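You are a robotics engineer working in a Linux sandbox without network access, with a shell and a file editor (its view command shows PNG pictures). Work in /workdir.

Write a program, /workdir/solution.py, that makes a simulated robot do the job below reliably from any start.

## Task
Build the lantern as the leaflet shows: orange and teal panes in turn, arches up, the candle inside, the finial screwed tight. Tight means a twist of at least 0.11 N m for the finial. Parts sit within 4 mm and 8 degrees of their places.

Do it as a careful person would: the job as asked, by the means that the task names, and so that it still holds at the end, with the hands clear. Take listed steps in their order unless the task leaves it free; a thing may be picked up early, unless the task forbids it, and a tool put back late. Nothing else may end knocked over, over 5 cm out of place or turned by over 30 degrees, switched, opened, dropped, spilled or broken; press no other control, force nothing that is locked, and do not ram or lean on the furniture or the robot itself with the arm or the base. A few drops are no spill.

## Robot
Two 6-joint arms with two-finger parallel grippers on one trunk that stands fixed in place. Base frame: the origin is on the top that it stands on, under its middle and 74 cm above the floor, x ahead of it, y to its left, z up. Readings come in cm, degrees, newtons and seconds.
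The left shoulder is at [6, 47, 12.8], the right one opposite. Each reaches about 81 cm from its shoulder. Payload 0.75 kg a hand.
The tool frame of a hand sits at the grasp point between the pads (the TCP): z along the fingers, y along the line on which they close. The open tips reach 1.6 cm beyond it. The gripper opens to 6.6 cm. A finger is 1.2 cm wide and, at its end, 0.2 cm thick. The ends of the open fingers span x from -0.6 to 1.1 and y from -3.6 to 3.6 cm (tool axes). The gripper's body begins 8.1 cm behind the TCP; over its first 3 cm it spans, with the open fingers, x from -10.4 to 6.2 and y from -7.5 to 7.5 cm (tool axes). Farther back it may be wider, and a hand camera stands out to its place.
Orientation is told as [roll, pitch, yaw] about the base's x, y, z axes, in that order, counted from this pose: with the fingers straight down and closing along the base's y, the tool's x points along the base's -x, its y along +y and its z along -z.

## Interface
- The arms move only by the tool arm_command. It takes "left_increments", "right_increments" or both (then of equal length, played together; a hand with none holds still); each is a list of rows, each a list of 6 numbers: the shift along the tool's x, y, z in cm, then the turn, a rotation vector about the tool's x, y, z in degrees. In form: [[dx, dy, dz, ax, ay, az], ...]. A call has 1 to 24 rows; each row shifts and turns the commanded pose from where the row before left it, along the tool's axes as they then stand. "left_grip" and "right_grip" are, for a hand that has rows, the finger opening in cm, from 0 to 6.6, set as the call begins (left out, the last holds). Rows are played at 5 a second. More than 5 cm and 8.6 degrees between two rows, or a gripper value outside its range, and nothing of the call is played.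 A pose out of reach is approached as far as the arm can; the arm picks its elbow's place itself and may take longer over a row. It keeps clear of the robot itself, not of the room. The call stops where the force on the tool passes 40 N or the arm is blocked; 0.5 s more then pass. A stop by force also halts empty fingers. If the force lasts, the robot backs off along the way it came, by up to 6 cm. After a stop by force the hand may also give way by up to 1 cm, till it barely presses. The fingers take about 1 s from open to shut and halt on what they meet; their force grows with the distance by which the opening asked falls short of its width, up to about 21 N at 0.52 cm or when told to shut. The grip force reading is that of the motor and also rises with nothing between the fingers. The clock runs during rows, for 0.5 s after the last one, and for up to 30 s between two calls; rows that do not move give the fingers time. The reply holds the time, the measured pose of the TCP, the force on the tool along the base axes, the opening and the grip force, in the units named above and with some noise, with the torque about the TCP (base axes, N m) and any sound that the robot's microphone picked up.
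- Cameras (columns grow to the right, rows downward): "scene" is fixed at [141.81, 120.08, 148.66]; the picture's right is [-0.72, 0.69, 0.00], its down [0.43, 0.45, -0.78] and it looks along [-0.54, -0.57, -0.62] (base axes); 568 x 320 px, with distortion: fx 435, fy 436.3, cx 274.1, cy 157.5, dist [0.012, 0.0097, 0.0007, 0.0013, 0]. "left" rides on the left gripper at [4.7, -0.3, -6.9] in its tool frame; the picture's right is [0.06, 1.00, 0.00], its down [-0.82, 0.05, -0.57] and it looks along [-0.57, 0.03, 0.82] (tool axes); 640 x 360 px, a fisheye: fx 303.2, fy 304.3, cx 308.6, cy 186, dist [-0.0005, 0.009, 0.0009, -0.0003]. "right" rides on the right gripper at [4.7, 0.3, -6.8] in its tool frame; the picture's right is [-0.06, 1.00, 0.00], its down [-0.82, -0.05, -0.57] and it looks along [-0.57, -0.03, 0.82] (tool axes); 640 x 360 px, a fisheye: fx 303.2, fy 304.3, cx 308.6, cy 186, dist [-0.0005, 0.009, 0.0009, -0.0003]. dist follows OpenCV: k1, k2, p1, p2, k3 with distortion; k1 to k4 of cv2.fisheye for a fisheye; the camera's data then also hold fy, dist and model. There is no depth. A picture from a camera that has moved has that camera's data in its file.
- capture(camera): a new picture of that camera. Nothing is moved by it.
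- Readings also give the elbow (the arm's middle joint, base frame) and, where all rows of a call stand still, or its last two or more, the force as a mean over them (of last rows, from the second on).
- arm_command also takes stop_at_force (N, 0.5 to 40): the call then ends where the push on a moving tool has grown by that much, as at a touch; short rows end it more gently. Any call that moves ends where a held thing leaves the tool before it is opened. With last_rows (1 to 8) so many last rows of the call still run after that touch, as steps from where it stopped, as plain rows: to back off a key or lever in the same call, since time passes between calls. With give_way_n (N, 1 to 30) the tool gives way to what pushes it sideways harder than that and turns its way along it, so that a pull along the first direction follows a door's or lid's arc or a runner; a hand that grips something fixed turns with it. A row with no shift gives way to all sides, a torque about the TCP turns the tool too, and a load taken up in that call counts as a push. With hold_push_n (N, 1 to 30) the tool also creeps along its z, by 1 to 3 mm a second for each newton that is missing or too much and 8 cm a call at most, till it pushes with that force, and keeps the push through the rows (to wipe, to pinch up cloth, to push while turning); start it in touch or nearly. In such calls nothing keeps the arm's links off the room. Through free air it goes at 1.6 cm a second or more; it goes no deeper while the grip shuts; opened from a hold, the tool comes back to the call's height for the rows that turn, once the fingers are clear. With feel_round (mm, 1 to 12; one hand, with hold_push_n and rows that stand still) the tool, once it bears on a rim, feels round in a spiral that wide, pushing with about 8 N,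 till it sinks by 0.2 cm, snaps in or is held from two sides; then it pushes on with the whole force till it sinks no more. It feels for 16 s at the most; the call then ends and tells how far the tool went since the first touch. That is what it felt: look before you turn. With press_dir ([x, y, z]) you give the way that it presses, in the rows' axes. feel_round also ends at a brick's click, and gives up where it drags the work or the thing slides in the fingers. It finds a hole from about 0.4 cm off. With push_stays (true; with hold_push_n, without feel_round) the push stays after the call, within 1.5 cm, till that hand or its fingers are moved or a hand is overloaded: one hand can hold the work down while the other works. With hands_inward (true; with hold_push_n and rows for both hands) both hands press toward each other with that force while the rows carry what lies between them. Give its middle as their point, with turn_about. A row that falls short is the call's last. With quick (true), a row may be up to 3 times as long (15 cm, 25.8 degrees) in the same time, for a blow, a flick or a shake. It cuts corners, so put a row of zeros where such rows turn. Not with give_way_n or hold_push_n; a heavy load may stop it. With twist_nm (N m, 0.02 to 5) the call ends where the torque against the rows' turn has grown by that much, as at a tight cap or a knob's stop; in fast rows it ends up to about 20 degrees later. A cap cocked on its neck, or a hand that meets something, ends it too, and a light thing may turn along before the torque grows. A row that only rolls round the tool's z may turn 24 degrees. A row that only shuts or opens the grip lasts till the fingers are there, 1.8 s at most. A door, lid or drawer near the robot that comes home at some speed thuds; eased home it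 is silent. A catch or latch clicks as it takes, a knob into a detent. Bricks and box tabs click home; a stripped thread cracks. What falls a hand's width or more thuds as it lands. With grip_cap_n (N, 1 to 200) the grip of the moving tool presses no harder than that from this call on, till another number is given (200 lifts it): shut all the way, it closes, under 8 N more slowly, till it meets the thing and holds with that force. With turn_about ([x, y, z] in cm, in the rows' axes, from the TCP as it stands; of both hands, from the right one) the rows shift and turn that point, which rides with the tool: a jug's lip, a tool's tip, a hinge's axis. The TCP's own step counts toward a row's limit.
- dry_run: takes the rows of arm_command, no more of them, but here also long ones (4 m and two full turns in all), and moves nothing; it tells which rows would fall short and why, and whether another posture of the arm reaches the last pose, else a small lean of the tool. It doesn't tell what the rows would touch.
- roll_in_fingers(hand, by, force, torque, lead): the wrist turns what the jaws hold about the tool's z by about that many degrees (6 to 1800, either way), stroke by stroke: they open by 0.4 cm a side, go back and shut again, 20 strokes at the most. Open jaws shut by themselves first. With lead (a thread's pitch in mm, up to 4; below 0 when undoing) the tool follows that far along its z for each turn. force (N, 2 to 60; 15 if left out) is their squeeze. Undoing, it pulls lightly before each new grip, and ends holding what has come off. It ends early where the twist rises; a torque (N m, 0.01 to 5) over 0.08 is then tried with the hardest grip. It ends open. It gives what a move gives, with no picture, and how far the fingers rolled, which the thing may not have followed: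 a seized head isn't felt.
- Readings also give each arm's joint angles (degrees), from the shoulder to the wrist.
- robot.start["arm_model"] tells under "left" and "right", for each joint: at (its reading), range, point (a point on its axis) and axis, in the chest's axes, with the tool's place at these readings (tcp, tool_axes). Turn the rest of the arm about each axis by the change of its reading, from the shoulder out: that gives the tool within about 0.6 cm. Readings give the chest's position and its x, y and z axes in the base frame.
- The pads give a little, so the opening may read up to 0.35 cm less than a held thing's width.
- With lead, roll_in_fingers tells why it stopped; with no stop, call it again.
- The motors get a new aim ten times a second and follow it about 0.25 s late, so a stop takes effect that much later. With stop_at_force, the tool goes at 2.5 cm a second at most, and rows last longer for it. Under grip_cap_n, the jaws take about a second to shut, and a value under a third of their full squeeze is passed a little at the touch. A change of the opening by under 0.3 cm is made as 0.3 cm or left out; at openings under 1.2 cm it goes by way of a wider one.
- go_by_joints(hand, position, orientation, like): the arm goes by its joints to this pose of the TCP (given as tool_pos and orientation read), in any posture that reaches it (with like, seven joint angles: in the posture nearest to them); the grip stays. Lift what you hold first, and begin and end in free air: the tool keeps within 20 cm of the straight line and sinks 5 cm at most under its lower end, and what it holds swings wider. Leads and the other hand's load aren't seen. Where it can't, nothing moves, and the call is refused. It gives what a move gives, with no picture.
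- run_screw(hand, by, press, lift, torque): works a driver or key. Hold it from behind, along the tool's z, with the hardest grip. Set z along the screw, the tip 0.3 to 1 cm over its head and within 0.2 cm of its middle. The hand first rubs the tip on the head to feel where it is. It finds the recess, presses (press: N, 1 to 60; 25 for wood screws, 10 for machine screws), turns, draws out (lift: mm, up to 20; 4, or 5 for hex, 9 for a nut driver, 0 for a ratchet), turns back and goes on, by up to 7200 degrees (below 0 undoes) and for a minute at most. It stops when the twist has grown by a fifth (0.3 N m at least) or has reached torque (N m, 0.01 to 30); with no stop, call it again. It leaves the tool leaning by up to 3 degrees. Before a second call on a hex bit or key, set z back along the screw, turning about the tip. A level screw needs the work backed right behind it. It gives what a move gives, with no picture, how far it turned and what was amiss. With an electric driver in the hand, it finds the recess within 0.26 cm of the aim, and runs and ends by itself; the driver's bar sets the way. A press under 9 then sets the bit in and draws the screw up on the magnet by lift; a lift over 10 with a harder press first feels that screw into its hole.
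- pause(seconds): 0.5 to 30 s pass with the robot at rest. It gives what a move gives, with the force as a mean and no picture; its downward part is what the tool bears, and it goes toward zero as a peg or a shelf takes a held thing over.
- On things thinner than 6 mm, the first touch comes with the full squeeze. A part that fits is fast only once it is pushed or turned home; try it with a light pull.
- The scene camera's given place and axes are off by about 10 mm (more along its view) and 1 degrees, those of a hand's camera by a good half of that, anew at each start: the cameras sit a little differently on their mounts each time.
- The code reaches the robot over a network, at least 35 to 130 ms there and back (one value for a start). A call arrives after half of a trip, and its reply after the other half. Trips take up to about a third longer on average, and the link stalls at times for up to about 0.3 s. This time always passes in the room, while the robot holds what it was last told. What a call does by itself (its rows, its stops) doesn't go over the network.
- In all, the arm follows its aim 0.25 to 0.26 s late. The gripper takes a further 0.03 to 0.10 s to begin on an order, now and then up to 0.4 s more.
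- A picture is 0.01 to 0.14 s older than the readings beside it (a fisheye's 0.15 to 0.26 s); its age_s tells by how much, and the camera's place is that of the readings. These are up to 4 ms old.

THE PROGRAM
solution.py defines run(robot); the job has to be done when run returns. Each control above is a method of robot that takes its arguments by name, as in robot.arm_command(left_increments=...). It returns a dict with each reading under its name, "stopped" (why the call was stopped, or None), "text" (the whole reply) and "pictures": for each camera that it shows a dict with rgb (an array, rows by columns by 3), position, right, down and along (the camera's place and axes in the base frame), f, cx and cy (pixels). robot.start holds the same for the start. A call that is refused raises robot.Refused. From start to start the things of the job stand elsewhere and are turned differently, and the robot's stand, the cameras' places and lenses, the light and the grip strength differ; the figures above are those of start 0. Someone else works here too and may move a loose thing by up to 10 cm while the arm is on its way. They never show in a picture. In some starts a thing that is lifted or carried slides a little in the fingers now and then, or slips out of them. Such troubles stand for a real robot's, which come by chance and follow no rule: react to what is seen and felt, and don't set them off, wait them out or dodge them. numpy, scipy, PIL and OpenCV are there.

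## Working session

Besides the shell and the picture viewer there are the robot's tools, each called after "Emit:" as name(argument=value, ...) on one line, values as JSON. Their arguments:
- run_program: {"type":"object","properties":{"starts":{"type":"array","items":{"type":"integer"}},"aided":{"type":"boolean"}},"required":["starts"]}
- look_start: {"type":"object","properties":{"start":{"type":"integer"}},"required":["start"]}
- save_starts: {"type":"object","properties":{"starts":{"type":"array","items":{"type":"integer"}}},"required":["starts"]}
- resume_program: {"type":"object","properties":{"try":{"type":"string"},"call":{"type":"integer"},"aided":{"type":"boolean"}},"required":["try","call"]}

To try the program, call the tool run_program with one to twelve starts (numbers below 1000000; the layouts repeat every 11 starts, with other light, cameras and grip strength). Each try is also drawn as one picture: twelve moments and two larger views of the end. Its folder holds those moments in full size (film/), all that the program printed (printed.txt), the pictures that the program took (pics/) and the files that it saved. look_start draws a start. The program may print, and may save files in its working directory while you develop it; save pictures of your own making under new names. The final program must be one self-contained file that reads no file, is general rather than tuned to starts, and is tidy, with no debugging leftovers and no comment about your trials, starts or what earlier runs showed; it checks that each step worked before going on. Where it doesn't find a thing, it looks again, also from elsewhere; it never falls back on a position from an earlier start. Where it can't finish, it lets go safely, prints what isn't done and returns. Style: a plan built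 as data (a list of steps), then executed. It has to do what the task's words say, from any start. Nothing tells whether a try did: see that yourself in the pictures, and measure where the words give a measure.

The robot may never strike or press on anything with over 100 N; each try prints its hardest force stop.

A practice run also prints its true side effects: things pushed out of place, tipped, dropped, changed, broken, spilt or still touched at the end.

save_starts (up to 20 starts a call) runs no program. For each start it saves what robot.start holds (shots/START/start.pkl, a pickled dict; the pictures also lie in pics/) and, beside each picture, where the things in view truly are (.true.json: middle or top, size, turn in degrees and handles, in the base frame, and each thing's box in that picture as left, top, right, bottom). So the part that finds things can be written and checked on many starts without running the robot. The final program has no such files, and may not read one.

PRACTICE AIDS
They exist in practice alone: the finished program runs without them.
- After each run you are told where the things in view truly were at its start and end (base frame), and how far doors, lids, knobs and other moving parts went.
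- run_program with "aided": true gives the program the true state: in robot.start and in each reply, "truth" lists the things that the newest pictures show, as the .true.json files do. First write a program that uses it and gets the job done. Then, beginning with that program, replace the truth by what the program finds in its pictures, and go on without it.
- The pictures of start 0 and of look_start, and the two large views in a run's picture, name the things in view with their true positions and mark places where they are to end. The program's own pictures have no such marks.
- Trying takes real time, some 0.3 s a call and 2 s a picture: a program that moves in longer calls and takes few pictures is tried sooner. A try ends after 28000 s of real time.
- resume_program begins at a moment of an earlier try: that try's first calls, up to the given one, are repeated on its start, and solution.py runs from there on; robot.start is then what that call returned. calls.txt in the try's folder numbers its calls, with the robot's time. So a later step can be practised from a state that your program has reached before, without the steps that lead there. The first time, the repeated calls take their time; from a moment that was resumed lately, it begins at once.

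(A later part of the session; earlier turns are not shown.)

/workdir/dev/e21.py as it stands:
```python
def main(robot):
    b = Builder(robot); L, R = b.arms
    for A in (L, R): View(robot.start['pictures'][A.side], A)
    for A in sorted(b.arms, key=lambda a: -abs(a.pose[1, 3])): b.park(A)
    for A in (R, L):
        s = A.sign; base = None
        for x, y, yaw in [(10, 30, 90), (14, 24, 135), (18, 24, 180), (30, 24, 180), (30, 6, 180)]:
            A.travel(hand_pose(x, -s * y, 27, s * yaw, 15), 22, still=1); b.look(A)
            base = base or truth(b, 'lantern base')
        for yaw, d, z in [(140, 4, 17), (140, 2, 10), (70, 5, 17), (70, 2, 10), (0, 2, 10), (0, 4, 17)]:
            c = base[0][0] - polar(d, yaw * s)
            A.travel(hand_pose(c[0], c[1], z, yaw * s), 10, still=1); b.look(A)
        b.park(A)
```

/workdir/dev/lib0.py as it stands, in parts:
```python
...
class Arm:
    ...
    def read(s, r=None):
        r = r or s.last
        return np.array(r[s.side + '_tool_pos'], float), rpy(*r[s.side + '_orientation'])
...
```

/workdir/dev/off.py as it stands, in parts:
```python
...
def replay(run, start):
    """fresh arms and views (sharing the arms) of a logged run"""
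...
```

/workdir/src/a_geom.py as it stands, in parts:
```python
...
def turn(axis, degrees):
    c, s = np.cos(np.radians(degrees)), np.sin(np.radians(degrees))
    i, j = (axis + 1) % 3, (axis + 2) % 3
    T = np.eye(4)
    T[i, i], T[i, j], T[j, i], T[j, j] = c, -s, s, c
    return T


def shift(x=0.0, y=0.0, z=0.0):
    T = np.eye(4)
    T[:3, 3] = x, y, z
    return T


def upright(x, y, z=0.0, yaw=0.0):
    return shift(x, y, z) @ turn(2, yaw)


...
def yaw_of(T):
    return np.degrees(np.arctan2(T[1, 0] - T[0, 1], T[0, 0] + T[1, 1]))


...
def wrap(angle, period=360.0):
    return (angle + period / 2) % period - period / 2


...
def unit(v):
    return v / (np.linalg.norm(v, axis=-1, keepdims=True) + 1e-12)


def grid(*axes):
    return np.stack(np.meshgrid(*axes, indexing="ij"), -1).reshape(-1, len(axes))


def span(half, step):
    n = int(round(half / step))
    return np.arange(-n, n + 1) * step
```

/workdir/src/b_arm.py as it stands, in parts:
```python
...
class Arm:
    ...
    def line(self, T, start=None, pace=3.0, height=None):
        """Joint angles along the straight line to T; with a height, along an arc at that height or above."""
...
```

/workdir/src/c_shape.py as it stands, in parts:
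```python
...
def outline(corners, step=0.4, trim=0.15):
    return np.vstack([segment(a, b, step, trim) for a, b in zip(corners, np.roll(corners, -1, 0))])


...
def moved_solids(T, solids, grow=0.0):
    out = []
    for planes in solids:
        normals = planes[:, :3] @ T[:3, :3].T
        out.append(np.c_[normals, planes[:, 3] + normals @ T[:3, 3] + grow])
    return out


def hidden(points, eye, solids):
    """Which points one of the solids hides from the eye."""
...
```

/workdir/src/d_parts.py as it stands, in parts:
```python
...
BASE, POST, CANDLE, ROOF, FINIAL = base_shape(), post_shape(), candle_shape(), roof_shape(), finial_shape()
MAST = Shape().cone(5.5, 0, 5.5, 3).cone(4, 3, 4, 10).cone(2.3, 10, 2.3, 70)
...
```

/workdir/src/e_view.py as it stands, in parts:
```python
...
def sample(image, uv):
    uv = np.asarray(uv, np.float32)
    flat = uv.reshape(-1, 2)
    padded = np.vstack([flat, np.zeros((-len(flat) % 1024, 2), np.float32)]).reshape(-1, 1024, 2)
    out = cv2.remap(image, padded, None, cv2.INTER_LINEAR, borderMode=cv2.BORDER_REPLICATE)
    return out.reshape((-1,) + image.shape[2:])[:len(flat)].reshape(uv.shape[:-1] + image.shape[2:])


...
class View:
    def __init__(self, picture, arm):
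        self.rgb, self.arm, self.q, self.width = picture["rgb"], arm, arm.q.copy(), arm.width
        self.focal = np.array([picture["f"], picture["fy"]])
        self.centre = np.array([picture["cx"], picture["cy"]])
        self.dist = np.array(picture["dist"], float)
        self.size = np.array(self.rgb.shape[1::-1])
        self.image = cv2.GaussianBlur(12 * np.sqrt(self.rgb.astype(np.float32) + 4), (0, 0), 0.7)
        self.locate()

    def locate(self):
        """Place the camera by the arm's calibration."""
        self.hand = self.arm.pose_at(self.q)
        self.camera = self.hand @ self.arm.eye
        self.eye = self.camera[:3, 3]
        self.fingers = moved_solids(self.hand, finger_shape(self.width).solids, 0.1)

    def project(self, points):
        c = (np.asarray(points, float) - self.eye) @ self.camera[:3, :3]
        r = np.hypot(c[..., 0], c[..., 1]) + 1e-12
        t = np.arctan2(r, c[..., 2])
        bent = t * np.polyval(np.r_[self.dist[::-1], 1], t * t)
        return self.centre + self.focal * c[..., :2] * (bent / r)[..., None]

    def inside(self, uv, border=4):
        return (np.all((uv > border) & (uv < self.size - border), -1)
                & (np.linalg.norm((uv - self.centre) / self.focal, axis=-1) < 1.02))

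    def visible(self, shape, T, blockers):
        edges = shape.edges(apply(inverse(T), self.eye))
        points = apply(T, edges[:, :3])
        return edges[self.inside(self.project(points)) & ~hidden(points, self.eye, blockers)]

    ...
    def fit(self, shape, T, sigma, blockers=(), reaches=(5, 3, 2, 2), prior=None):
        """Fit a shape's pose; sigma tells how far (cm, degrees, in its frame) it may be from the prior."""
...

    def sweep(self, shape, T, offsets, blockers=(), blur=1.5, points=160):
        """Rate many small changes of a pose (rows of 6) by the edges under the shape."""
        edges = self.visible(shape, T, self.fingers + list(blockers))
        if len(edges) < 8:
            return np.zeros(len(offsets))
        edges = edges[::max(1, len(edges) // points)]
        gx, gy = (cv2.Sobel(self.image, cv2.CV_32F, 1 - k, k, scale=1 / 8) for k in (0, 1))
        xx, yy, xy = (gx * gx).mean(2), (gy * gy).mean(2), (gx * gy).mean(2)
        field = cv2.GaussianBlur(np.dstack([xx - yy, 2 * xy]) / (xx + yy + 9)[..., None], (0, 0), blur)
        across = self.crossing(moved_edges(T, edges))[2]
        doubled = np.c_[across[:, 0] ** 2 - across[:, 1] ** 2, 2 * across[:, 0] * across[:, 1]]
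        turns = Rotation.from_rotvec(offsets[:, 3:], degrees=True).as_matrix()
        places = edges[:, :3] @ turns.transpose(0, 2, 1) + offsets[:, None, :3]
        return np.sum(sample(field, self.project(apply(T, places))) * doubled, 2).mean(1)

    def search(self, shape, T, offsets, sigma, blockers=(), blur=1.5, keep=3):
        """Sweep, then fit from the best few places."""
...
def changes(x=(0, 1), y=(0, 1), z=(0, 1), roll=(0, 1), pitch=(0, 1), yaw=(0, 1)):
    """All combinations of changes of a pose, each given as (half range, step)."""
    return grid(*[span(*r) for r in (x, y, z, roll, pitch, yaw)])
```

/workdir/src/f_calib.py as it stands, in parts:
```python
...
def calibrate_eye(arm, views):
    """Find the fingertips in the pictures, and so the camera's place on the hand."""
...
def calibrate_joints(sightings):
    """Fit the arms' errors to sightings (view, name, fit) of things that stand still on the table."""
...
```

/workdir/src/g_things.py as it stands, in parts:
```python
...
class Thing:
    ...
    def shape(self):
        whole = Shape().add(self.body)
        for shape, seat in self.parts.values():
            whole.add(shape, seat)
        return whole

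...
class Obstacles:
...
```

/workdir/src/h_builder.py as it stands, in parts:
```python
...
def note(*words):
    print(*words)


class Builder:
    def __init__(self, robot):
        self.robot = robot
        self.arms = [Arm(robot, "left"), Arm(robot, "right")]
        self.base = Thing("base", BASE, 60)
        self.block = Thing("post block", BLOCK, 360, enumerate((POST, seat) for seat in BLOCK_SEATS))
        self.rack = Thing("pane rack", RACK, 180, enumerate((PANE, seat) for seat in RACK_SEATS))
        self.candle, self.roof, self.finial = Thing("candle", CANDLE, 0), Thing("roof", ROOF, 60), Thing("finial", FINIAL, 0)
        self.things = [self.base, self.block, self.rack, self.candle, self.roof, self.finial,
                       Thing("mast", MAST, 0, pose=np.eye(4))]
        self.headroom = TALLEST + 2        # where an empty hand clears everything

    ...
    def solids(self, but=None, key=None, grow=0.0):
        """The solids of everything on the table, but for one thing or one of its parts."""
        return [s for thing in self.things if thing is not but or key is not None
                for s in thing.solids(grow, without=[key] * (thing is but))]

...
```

View /workdir/tmp/m.png

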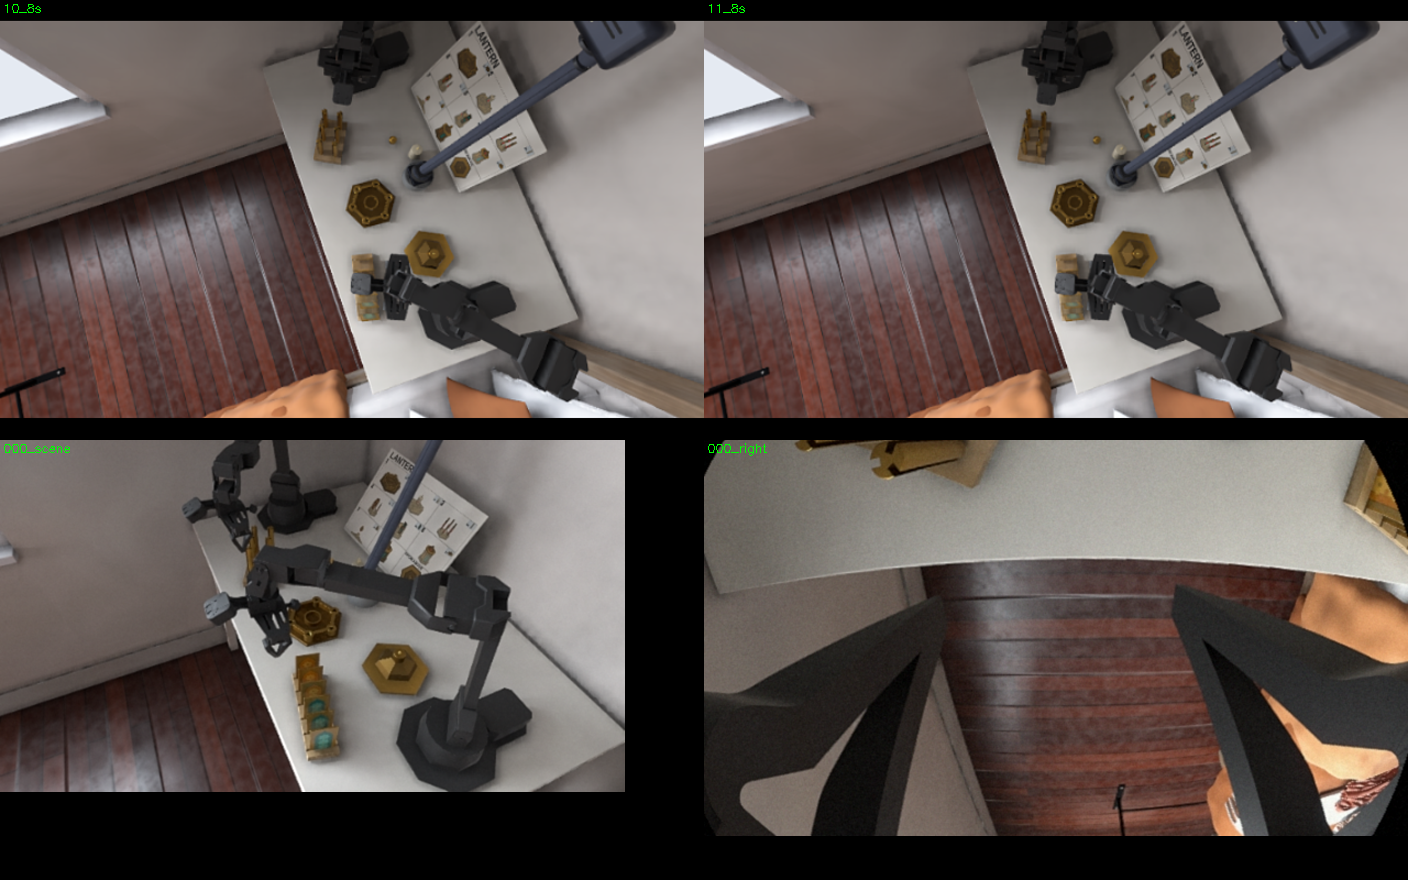

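```bash
cd /workdir
python - <<'E'
s=open('src/e_view.py').read()
s=s.replace('''        gx, gy = (cv2.Sobel(self.image, cv2.CV_32F, 1 - k, k, scale=1 / 8) for k in (0, 1))
        xx, yy, xy = (gx * gx).mean(2), (gy * gy).mean(2), (gx * gy).mean(2)
        field = cv2.GaussianBlur(np.dstack([xx - yy, 2 * xy]) / (xx + yy + 9)[..., None], (0, 0), blur)
''','')
s=s.replace("sample(field, self.project","sample(self.edge_field(blur), self.project")
s=s.replace('''    def sweep(self''','''    def edge_field(self, blur):
        """For each pixel the direction (as a doubled angle) of the edges near it."""
        if blur not in self.fields:
            gx, gy = (cv2.Sobel(self.image, cv2.CV_32F, 1 - k, k, scale=1 / 8) for k in (0, 1))
            xx, yy, xy = (gx * gx).mean(2), (gy * gy).mean(2), (gx * gy).mean(2)
            self.fields[blur] = cv2.GaussianBlur(np.dstack([xx - yy, 2 * xy]) / (xx + yy + 9)[..., None], (0, 0), blur)
        return self.fields[blur]

    def sweep(self''')
s=s.replace("        self.locate()\n\n    def locate","        self.fields = {}\n        self.locate()\n\n    def locate")
s=s.replace('''    def visible(self, shape''','''    def shows(self, points, blockers=()):
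        return self.inside(self.project(points)) & ~hidden(points, self.eye, self.fingers + list(blockers))

    def colours(self, points):
        """The colours at these points, with the table as white."""
        smooth = cv2.GaussianBlur(self.rgb.astype(np.float32), (0, 0), 1.0)
        around = grid(span(20, 1.5), span(20, 1.5), [0.0]) + [*self.eye[:2], 0]
        table = sample(smooth, self.project(around[self.shows(around)])) + 1
        table = table[table.min(1) >= np.median(table.min(1))]
        return sample(smooth, self.project(points)) / np.median(table, 0)

    def visible(self, shape''')
open('src/e_view.py','w').write(s)
E
cat > src/g_tz_find.py <<'E'
# ----------------------------------------------------------------------------
# Finding things on the table
# ----------------------------------------------------------------------------

CELL = 0.4


def colour_chart(views, points):
    """How surely every view that shows a point sees something coloured there (0 to 1)."""
    chart = np.full(len(points), np.nan)
    for view in views:
        seen = view.shows(points, MAST.solids) & (unit(view.eye - points)[:, 2] > 0.6)
        if seen.any():
            c = view.colours(points[seen])
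            chart[seen] = np.fmin(chart[seen], np.clip((np.ptp(c, axis=1) / (c.max(1) + 0.1) - 0.1) / 0.12, 0, 1))
    return np.nan_to_num(chart, nan=0.4)


def peaks(rating, apart, count):
    """The indices of the best cells of a chart that lie some cells apart."""
    rating, out = rating.copy(), []
    for _ in range(count):
        i, j = np.unravel_index(rating.argmax(), rating.shape)
        out.append((i, j))
        rating[max(i - apart, 0):i + apart + 1, max(j - apart, 0):j + apart + 1] = -np.inf
    return out


def by_colour(views, shape, symmetry, xs, ys, free):
    """Likely poses of a coloured thing, from its footprint."""
    chart = colour_chart(views, grid(xs, ys, [0.5])).reshape(len(xs), len(ys)).astype(np.float32)
    cells = span(np.hypot(*shape.lines[:, :2].T).max() + 2.5, CELL)
    yaws, ratings = np.arange(0, max(symmetry, 1), 4.0), []
    for yaw in yaws:
        gaps = Obstacles(moved_solids(turn(2, yaw), shape.solids)).gaps(grid(cells, cells, [0.15]))
        inner, rim = gaps < 0, (gaps > 0.5) & (gaps < 2)
        mask = (inner / inner.sum() - 0.8 * rim / rim.sum()).reshape(len(cells), -1).astype(np.float32)
        ratings.append(cv2.filter2D(chart, -1, mask, borderType=cv2.BORDER_REPLICATE))
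    best, rating = np.argmax(ratings, 0), np.where(free, np.max(ratings, 0), -1)
    return [upright(xs[i], ys[j], 0, yaws[best[i, j]]) for i, j in peaks(rating, 5, 5)
            if rating[i, j] > max(0.3, rating.max() - 0.25)]


def by_outline(views, shape, xs, ys, free, blockers):
    """Likely places of a round thing, from its outline."""
    total, count = np.zeros(free.shape), np.zeros(free.shape)
    for i, j in grid(np.arange(0, len(xs), 12), np.arange(0, len(ys), 12)):
        tile = np.s_[i:i + 12, j:j + 12]
        places = grid(xs[tile[0]], ys[tile[1]], [0.0])
        middle = places.mean(0)
        for view in views if free[tile].any() else ():
            seen = view.shows(places + [0, 0, 4], blockers) & (unit(view.eye - places)[:, 2] > 0.6)
            if seen.mean() > 0.3:
                rating = view.sweep(shape, shift(*middle), np.c_[places - middle, 0 * places], blur=2.0)
                total[tile] += (seen * rating).reshape(total[tile].shape)
                count[tile] += seen.reshape(total[tile].shape)
    return [upright(xs[i], ys[j]) for i, j in peaks(np.where(free, total / (count + 1), -1), 5, 4)]


def confirm(views, shape, T, symmetry, blockers):
    """Fit a guess in the views that show it best. Gives the share of edges found, and the sightings."""
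    def worth(view):
        return len(view.visible(shape, T, view.fingers + blockers)) / np.linalg.norm(view.eye - T[:3, 3])

    ranked = sorted(views, key=worth, reverse=True)[:3]
    offsets = changes((1.5, 0.25), (1.5, 0.25), yaw=(8 * bool(symmetry), 2))
    sigma = [1, 1, 0.3, 0.7, 0.7, 3 if symmetry else 0]
    fits = [(view, view.search(shape, T, offsets, sigma, blockers, 2.0, 2))
            for view in ranked if worth(view) > 0.5 * worth(ranked[0])]
    return (np.mean([fit.share for _, fit in fits]) if fits else 0.0), fits


def find(thing, views, low, high, others):
    """Search a stretch of the table for a thing. Gives the share of its edges found, and the sightings."""
    xs, ys = (np.arange(a, b, CELL) for a, b in zip(low, high))
    free = (Obstacles(others).gaps(grid(xs, ys, [0.5])) > 1).reshape(len(xs), len(ys))
    if thing.body is CANDLE:
        guesses = by_outline(views, CANDLE, xs, ys, free, others)
    else:
        guesses = by_colour(views, thing.body, min(thing.symmetry, 180), xs, ys, free)
        guesses += [T @ turn(2, 180) for T in guesses if thing.symmetry > 180]
    results = [confirm(views, thing.shape(), T, thing.symmetry, others) for T in guesses]
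    note("  find", thing.name, [(round(s, 2), T[:2, 3].round(1)) for (s, _), T in zip(results, guesses)])
    return max(results, key=lambda r: r[0], default=(0.0, []))


def table_end(views, sign):
    """How far to the side the table reaches; None if its edge is not plain to see."""
    ends = []
    for view in views:
        out = np.arange(48, 72, 0.25)
        lines = np.stack([grid([x], -sign * out, [0.0]) for x in np.arange(18, 33)])
        lines = lines[[view.shows(line[:64]).all() for line in lines]]
        if len(lines) >= 5:
            c = np.log(view.colours(lines) + 0.05)
            step = np.median(np.linalg.norm(c[:, 4:] - c[:, :-4], axis=2), 0)
            if step.max() > 0.2:
                ends.append(out[2:-2][np.argmax(step > max(0.2, 0.4 * step.max()))])
    note("  ends", ends)
    return np.median(ends) if ends else None


E
cat > dev/t_find.py <<'E'
exec(open('/workdir/dev/off.py').read())
import time
VERB=len(sys.argv)>2
if not VERB: note=lambda *a:0
def true_poses(tr):
    g=lambda n:[t for t in tr if n in t['name']]; out={}
    for name,key in (('base','lantern base'),('candle','candle'),('roof','roof'),('finial','finial')):
        t=g(key)[-1]; out[name]=np.r_[t['centre'][:2],t['yaw']]
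    P=g('lantern post'); out['post block']=np.r_[np.mean([t['centre'][:2] for t in P],0),P[0]['yaw']]
    P=g('e pane')+g('l pane'); out['pane rack']=np.r_[np.mean([t['centre'][:2] for t in P],0),P[0]['yaw']]
    return out
for st in eval(sys.argv[1]):
    b,W,tr=replay(28,st); TP=true_poses(tr); t0=time.time(); S=[]; line='%d'%st
    for A in b.arms:
        vs=[v for v in W if v.arm is A]; f=calibrate_eye(A,vs[:6]); line+=' eye%d'%len(f)
        sh,fits=find(b.base,vs[5:6],(6,-16),(30,16),MAST.solids); line+=' b%.2f'%sh; base=fits[0][1].pose; base=upright(*base[:2,3],0,yaw_of(base))
        for v in vs[6:]:
            f=v.search(BASE,base,changes((2.5,.25),(2.5,.25),(1,.5),yaw=(4,2)),[2,2,2,4,4,4],blur=2.5,keep=2)
            if f.share>.6: S.append((v,'base',f))
    P,r=calibrate_joints(S); line+=' n%d cost%.0f'%(len(S),r.cost); b.base.pose=P['base']
    for v in W: v.locate()
    SV=W[2:7]+W[13:18]
    for thing in (b.rack,b.block,b.roof,b.finial,b.candle):
        sh,fits=max((find(thing,[v for v in SV if v.arm is A],(-8,min(0,-46*A.sign)),(42,max(0,-46*A.sign)),b.solids()) for A in b.arms),key=lambda r:r[0])
        T=max(fits,key=lambda f:f[1].count)[1].pose; thing.pose=upright(*T[:2,3],0,yaw_of(T)); t=TP[thing.name]
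        line+=' | %s %.2f %.1f %d'%(thing.name[-4:],sh,np.hypot(*(T[:2,3]-t[:2])),wrap(yaw_of(T)-t[2],thing.symmetry or 1))
    print(line,[table_end([v for v in SV if v.arm is A],A.sign) for A in b.arms],'%.0fs'%(time.time()-t0),flush=True)
E
python dev/t_find.py "[112]" v
```

```text
  find base [(np.float64(0.89), array([14.4, -6.4])), (np.float64(0.49), array([14.4, -4. ])), (np.float64(0.78), array([12. , -5.6]))]
  find base [(np.float64(0.92), array([12.8, -6.8])), (np.float64(0.33), array([15.2, -6.8]))]
  find pane rack [(np.float64(0.72), array([28.4, 20.4])), (np.float64(0.61), array([29.2, 22.8])), (np.float64(0.64), array([27.6, 18. ]))]
  find pane rack [(np.float64(0.31), array([ 26. , -28.4])), (np.float64(0.29), array([ 28. , -25.2])), (np.float64(0.33), array([ 26. , -30.8])), (np.float64(0.26), array([ 28.4, -27.6])), (np.float64(0.26), array([ 25.6, -26. ]))]
  find post block [(np.float64(0.13), array([ 2.4, 24.8])), (np.float64(0.11), array([ 0. , 24.8])), (np.float64(0.12), array([ 4.8, 24.8])), (np.float64(0.12), array([ 2.8, 22.4])), (np.float64(0.14), array([ 2. , 27.2])), (np.float64(0.13), array([ 2.4, 24.8])), (np.float64(0.12), array([ 0. , 24.8])), (np.float64(0.12), array([ 4.8, 24.8])), (np.float64(0.12), array([ 2.8, 22.4])), (np.float64(0.12), array([ 2. , 27.2]))]
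  find post block [(np.float64(0.77), array([ 27.2, -27.2])), (np.float64(0.51), array([ 27.2, -27.2]))]
  find roof [(np.float64(0.85), array([ 2.4, 24.8])), (np.float64(0.85), array([ 2.4, 22.4])), (np.float64(0.22), array([ 0. , 24.8]))]
  find roof [(np.float64(0.19), array([41.6, -0.4]))]
  find finial [(np.float64(0.32), array([41.6, 34.8])), (np.float64(0.26), array([41.6, 27.2])), (np.float64(0.35), array([41.6, 32.4])), (np.float64(0.28), array([41.6, 29.6])), (np.float64(0.22), array([41.2,  3.6]))]
  find finial [(np.float64(0.26), array([ 41.2, -21.6])), (np.float64(0.93), array([  5.6, -30. ])), (np.float64(0.28), array([41.6, -3.6])), (np.float64(0.3), array([41.6, -1.2]))]
  find candle [(np.float64(0.17), array([15.6, 44.8])), (np.float64(0.24), array([30.8, 10. ])), (np.float64(0.15), array([32. , 14.4])), (np.float64(0.12), array([15.6, 42.4]))]
  find candle [(np.float64(0.74), array([ -0.8, -14. ])), (np.float64(0.34), array([  3.2, -37.6])), (np.float64(0.34), array([ 31.6, -31.2])), (np.float64(0.27), array([ -0.8, -36. ]))]
  ends [np.float64(57.25), np.float64(57.0)]
  ends [np.float64(61.5), np.float64(61.0)]
112 eye6 b0.89 eye6 b0.92 n12 cost23 | rack 0.72 1.0 0 | lock 0.77 0.8 -1 | roof 0.85 1.2 0 | nial 0.93 1.3 0 | ndle 0.74 1.2 0 [np.float64(57.125), np.float64(61.25)] 35s
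```

```bash
cd /workdir; wc -l src/*.py dev/*.py; ls runs | tail -40
```

```text
    92 src/a_geom.py
   184 src/b_arm.py
   115 src/c_shape.py
    64 src/d_parts.py
   147 src/e_view.py
    61 src/f_calib.py
    55 src/g_things.py
   102 src/g_tz_find.py
   109 src/h_builder.py
    24 dev/e1.py
    58 dev/e10.py
    58 dev/e11.py
    33 dev/e12.py
    36 dev/e13.py
    36 dev/e14.py
    35 dev/e15.py
    15 dev/e16.py
    60 dev/e17.py
    32 dev/e18.py
    18 dev/e19.py
    40 dev/e2.py
    10 dev/e20.py
    13 dev/e21.py
    45 dev/e3.py
    25 dev/e4.py
    26 dev/e5.py
    17 dev/e6.py
    59 dev/e7.py
    90 dev/e8.py
    10 dev/e9.py
    62 dev/fitbase.py
    45 dev/fitfinger.py
    21 dev/kin_test.py
    75 dev/lib0.py
    63 dev/log.py
    16 dev/mont.py
    76 dev/off.py
    13 dev/plot.py
    38 dev/sfit.py
    27 dev/t_find.py
    81 dev/vis0.py
  2186 total
005_start4
006_start4
007_start4
008_start4
009_start4
010_start4
011_start4
012_start4
013_start4
014_start4
015_start0
015_start10
015_start2
015_start3
015_start5
015_start6
015_start9
016_start4
017_start4
018_start4
019_start4
020_start4
021_start4
022_start4
023_start4
024_start4
025_start4
026_start4
027_start4
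028_start110
028_start111
028_start112
028_start113
028_start114
028_start115
028_start116
028_start117
028_start118
028_start119
028_start120
```

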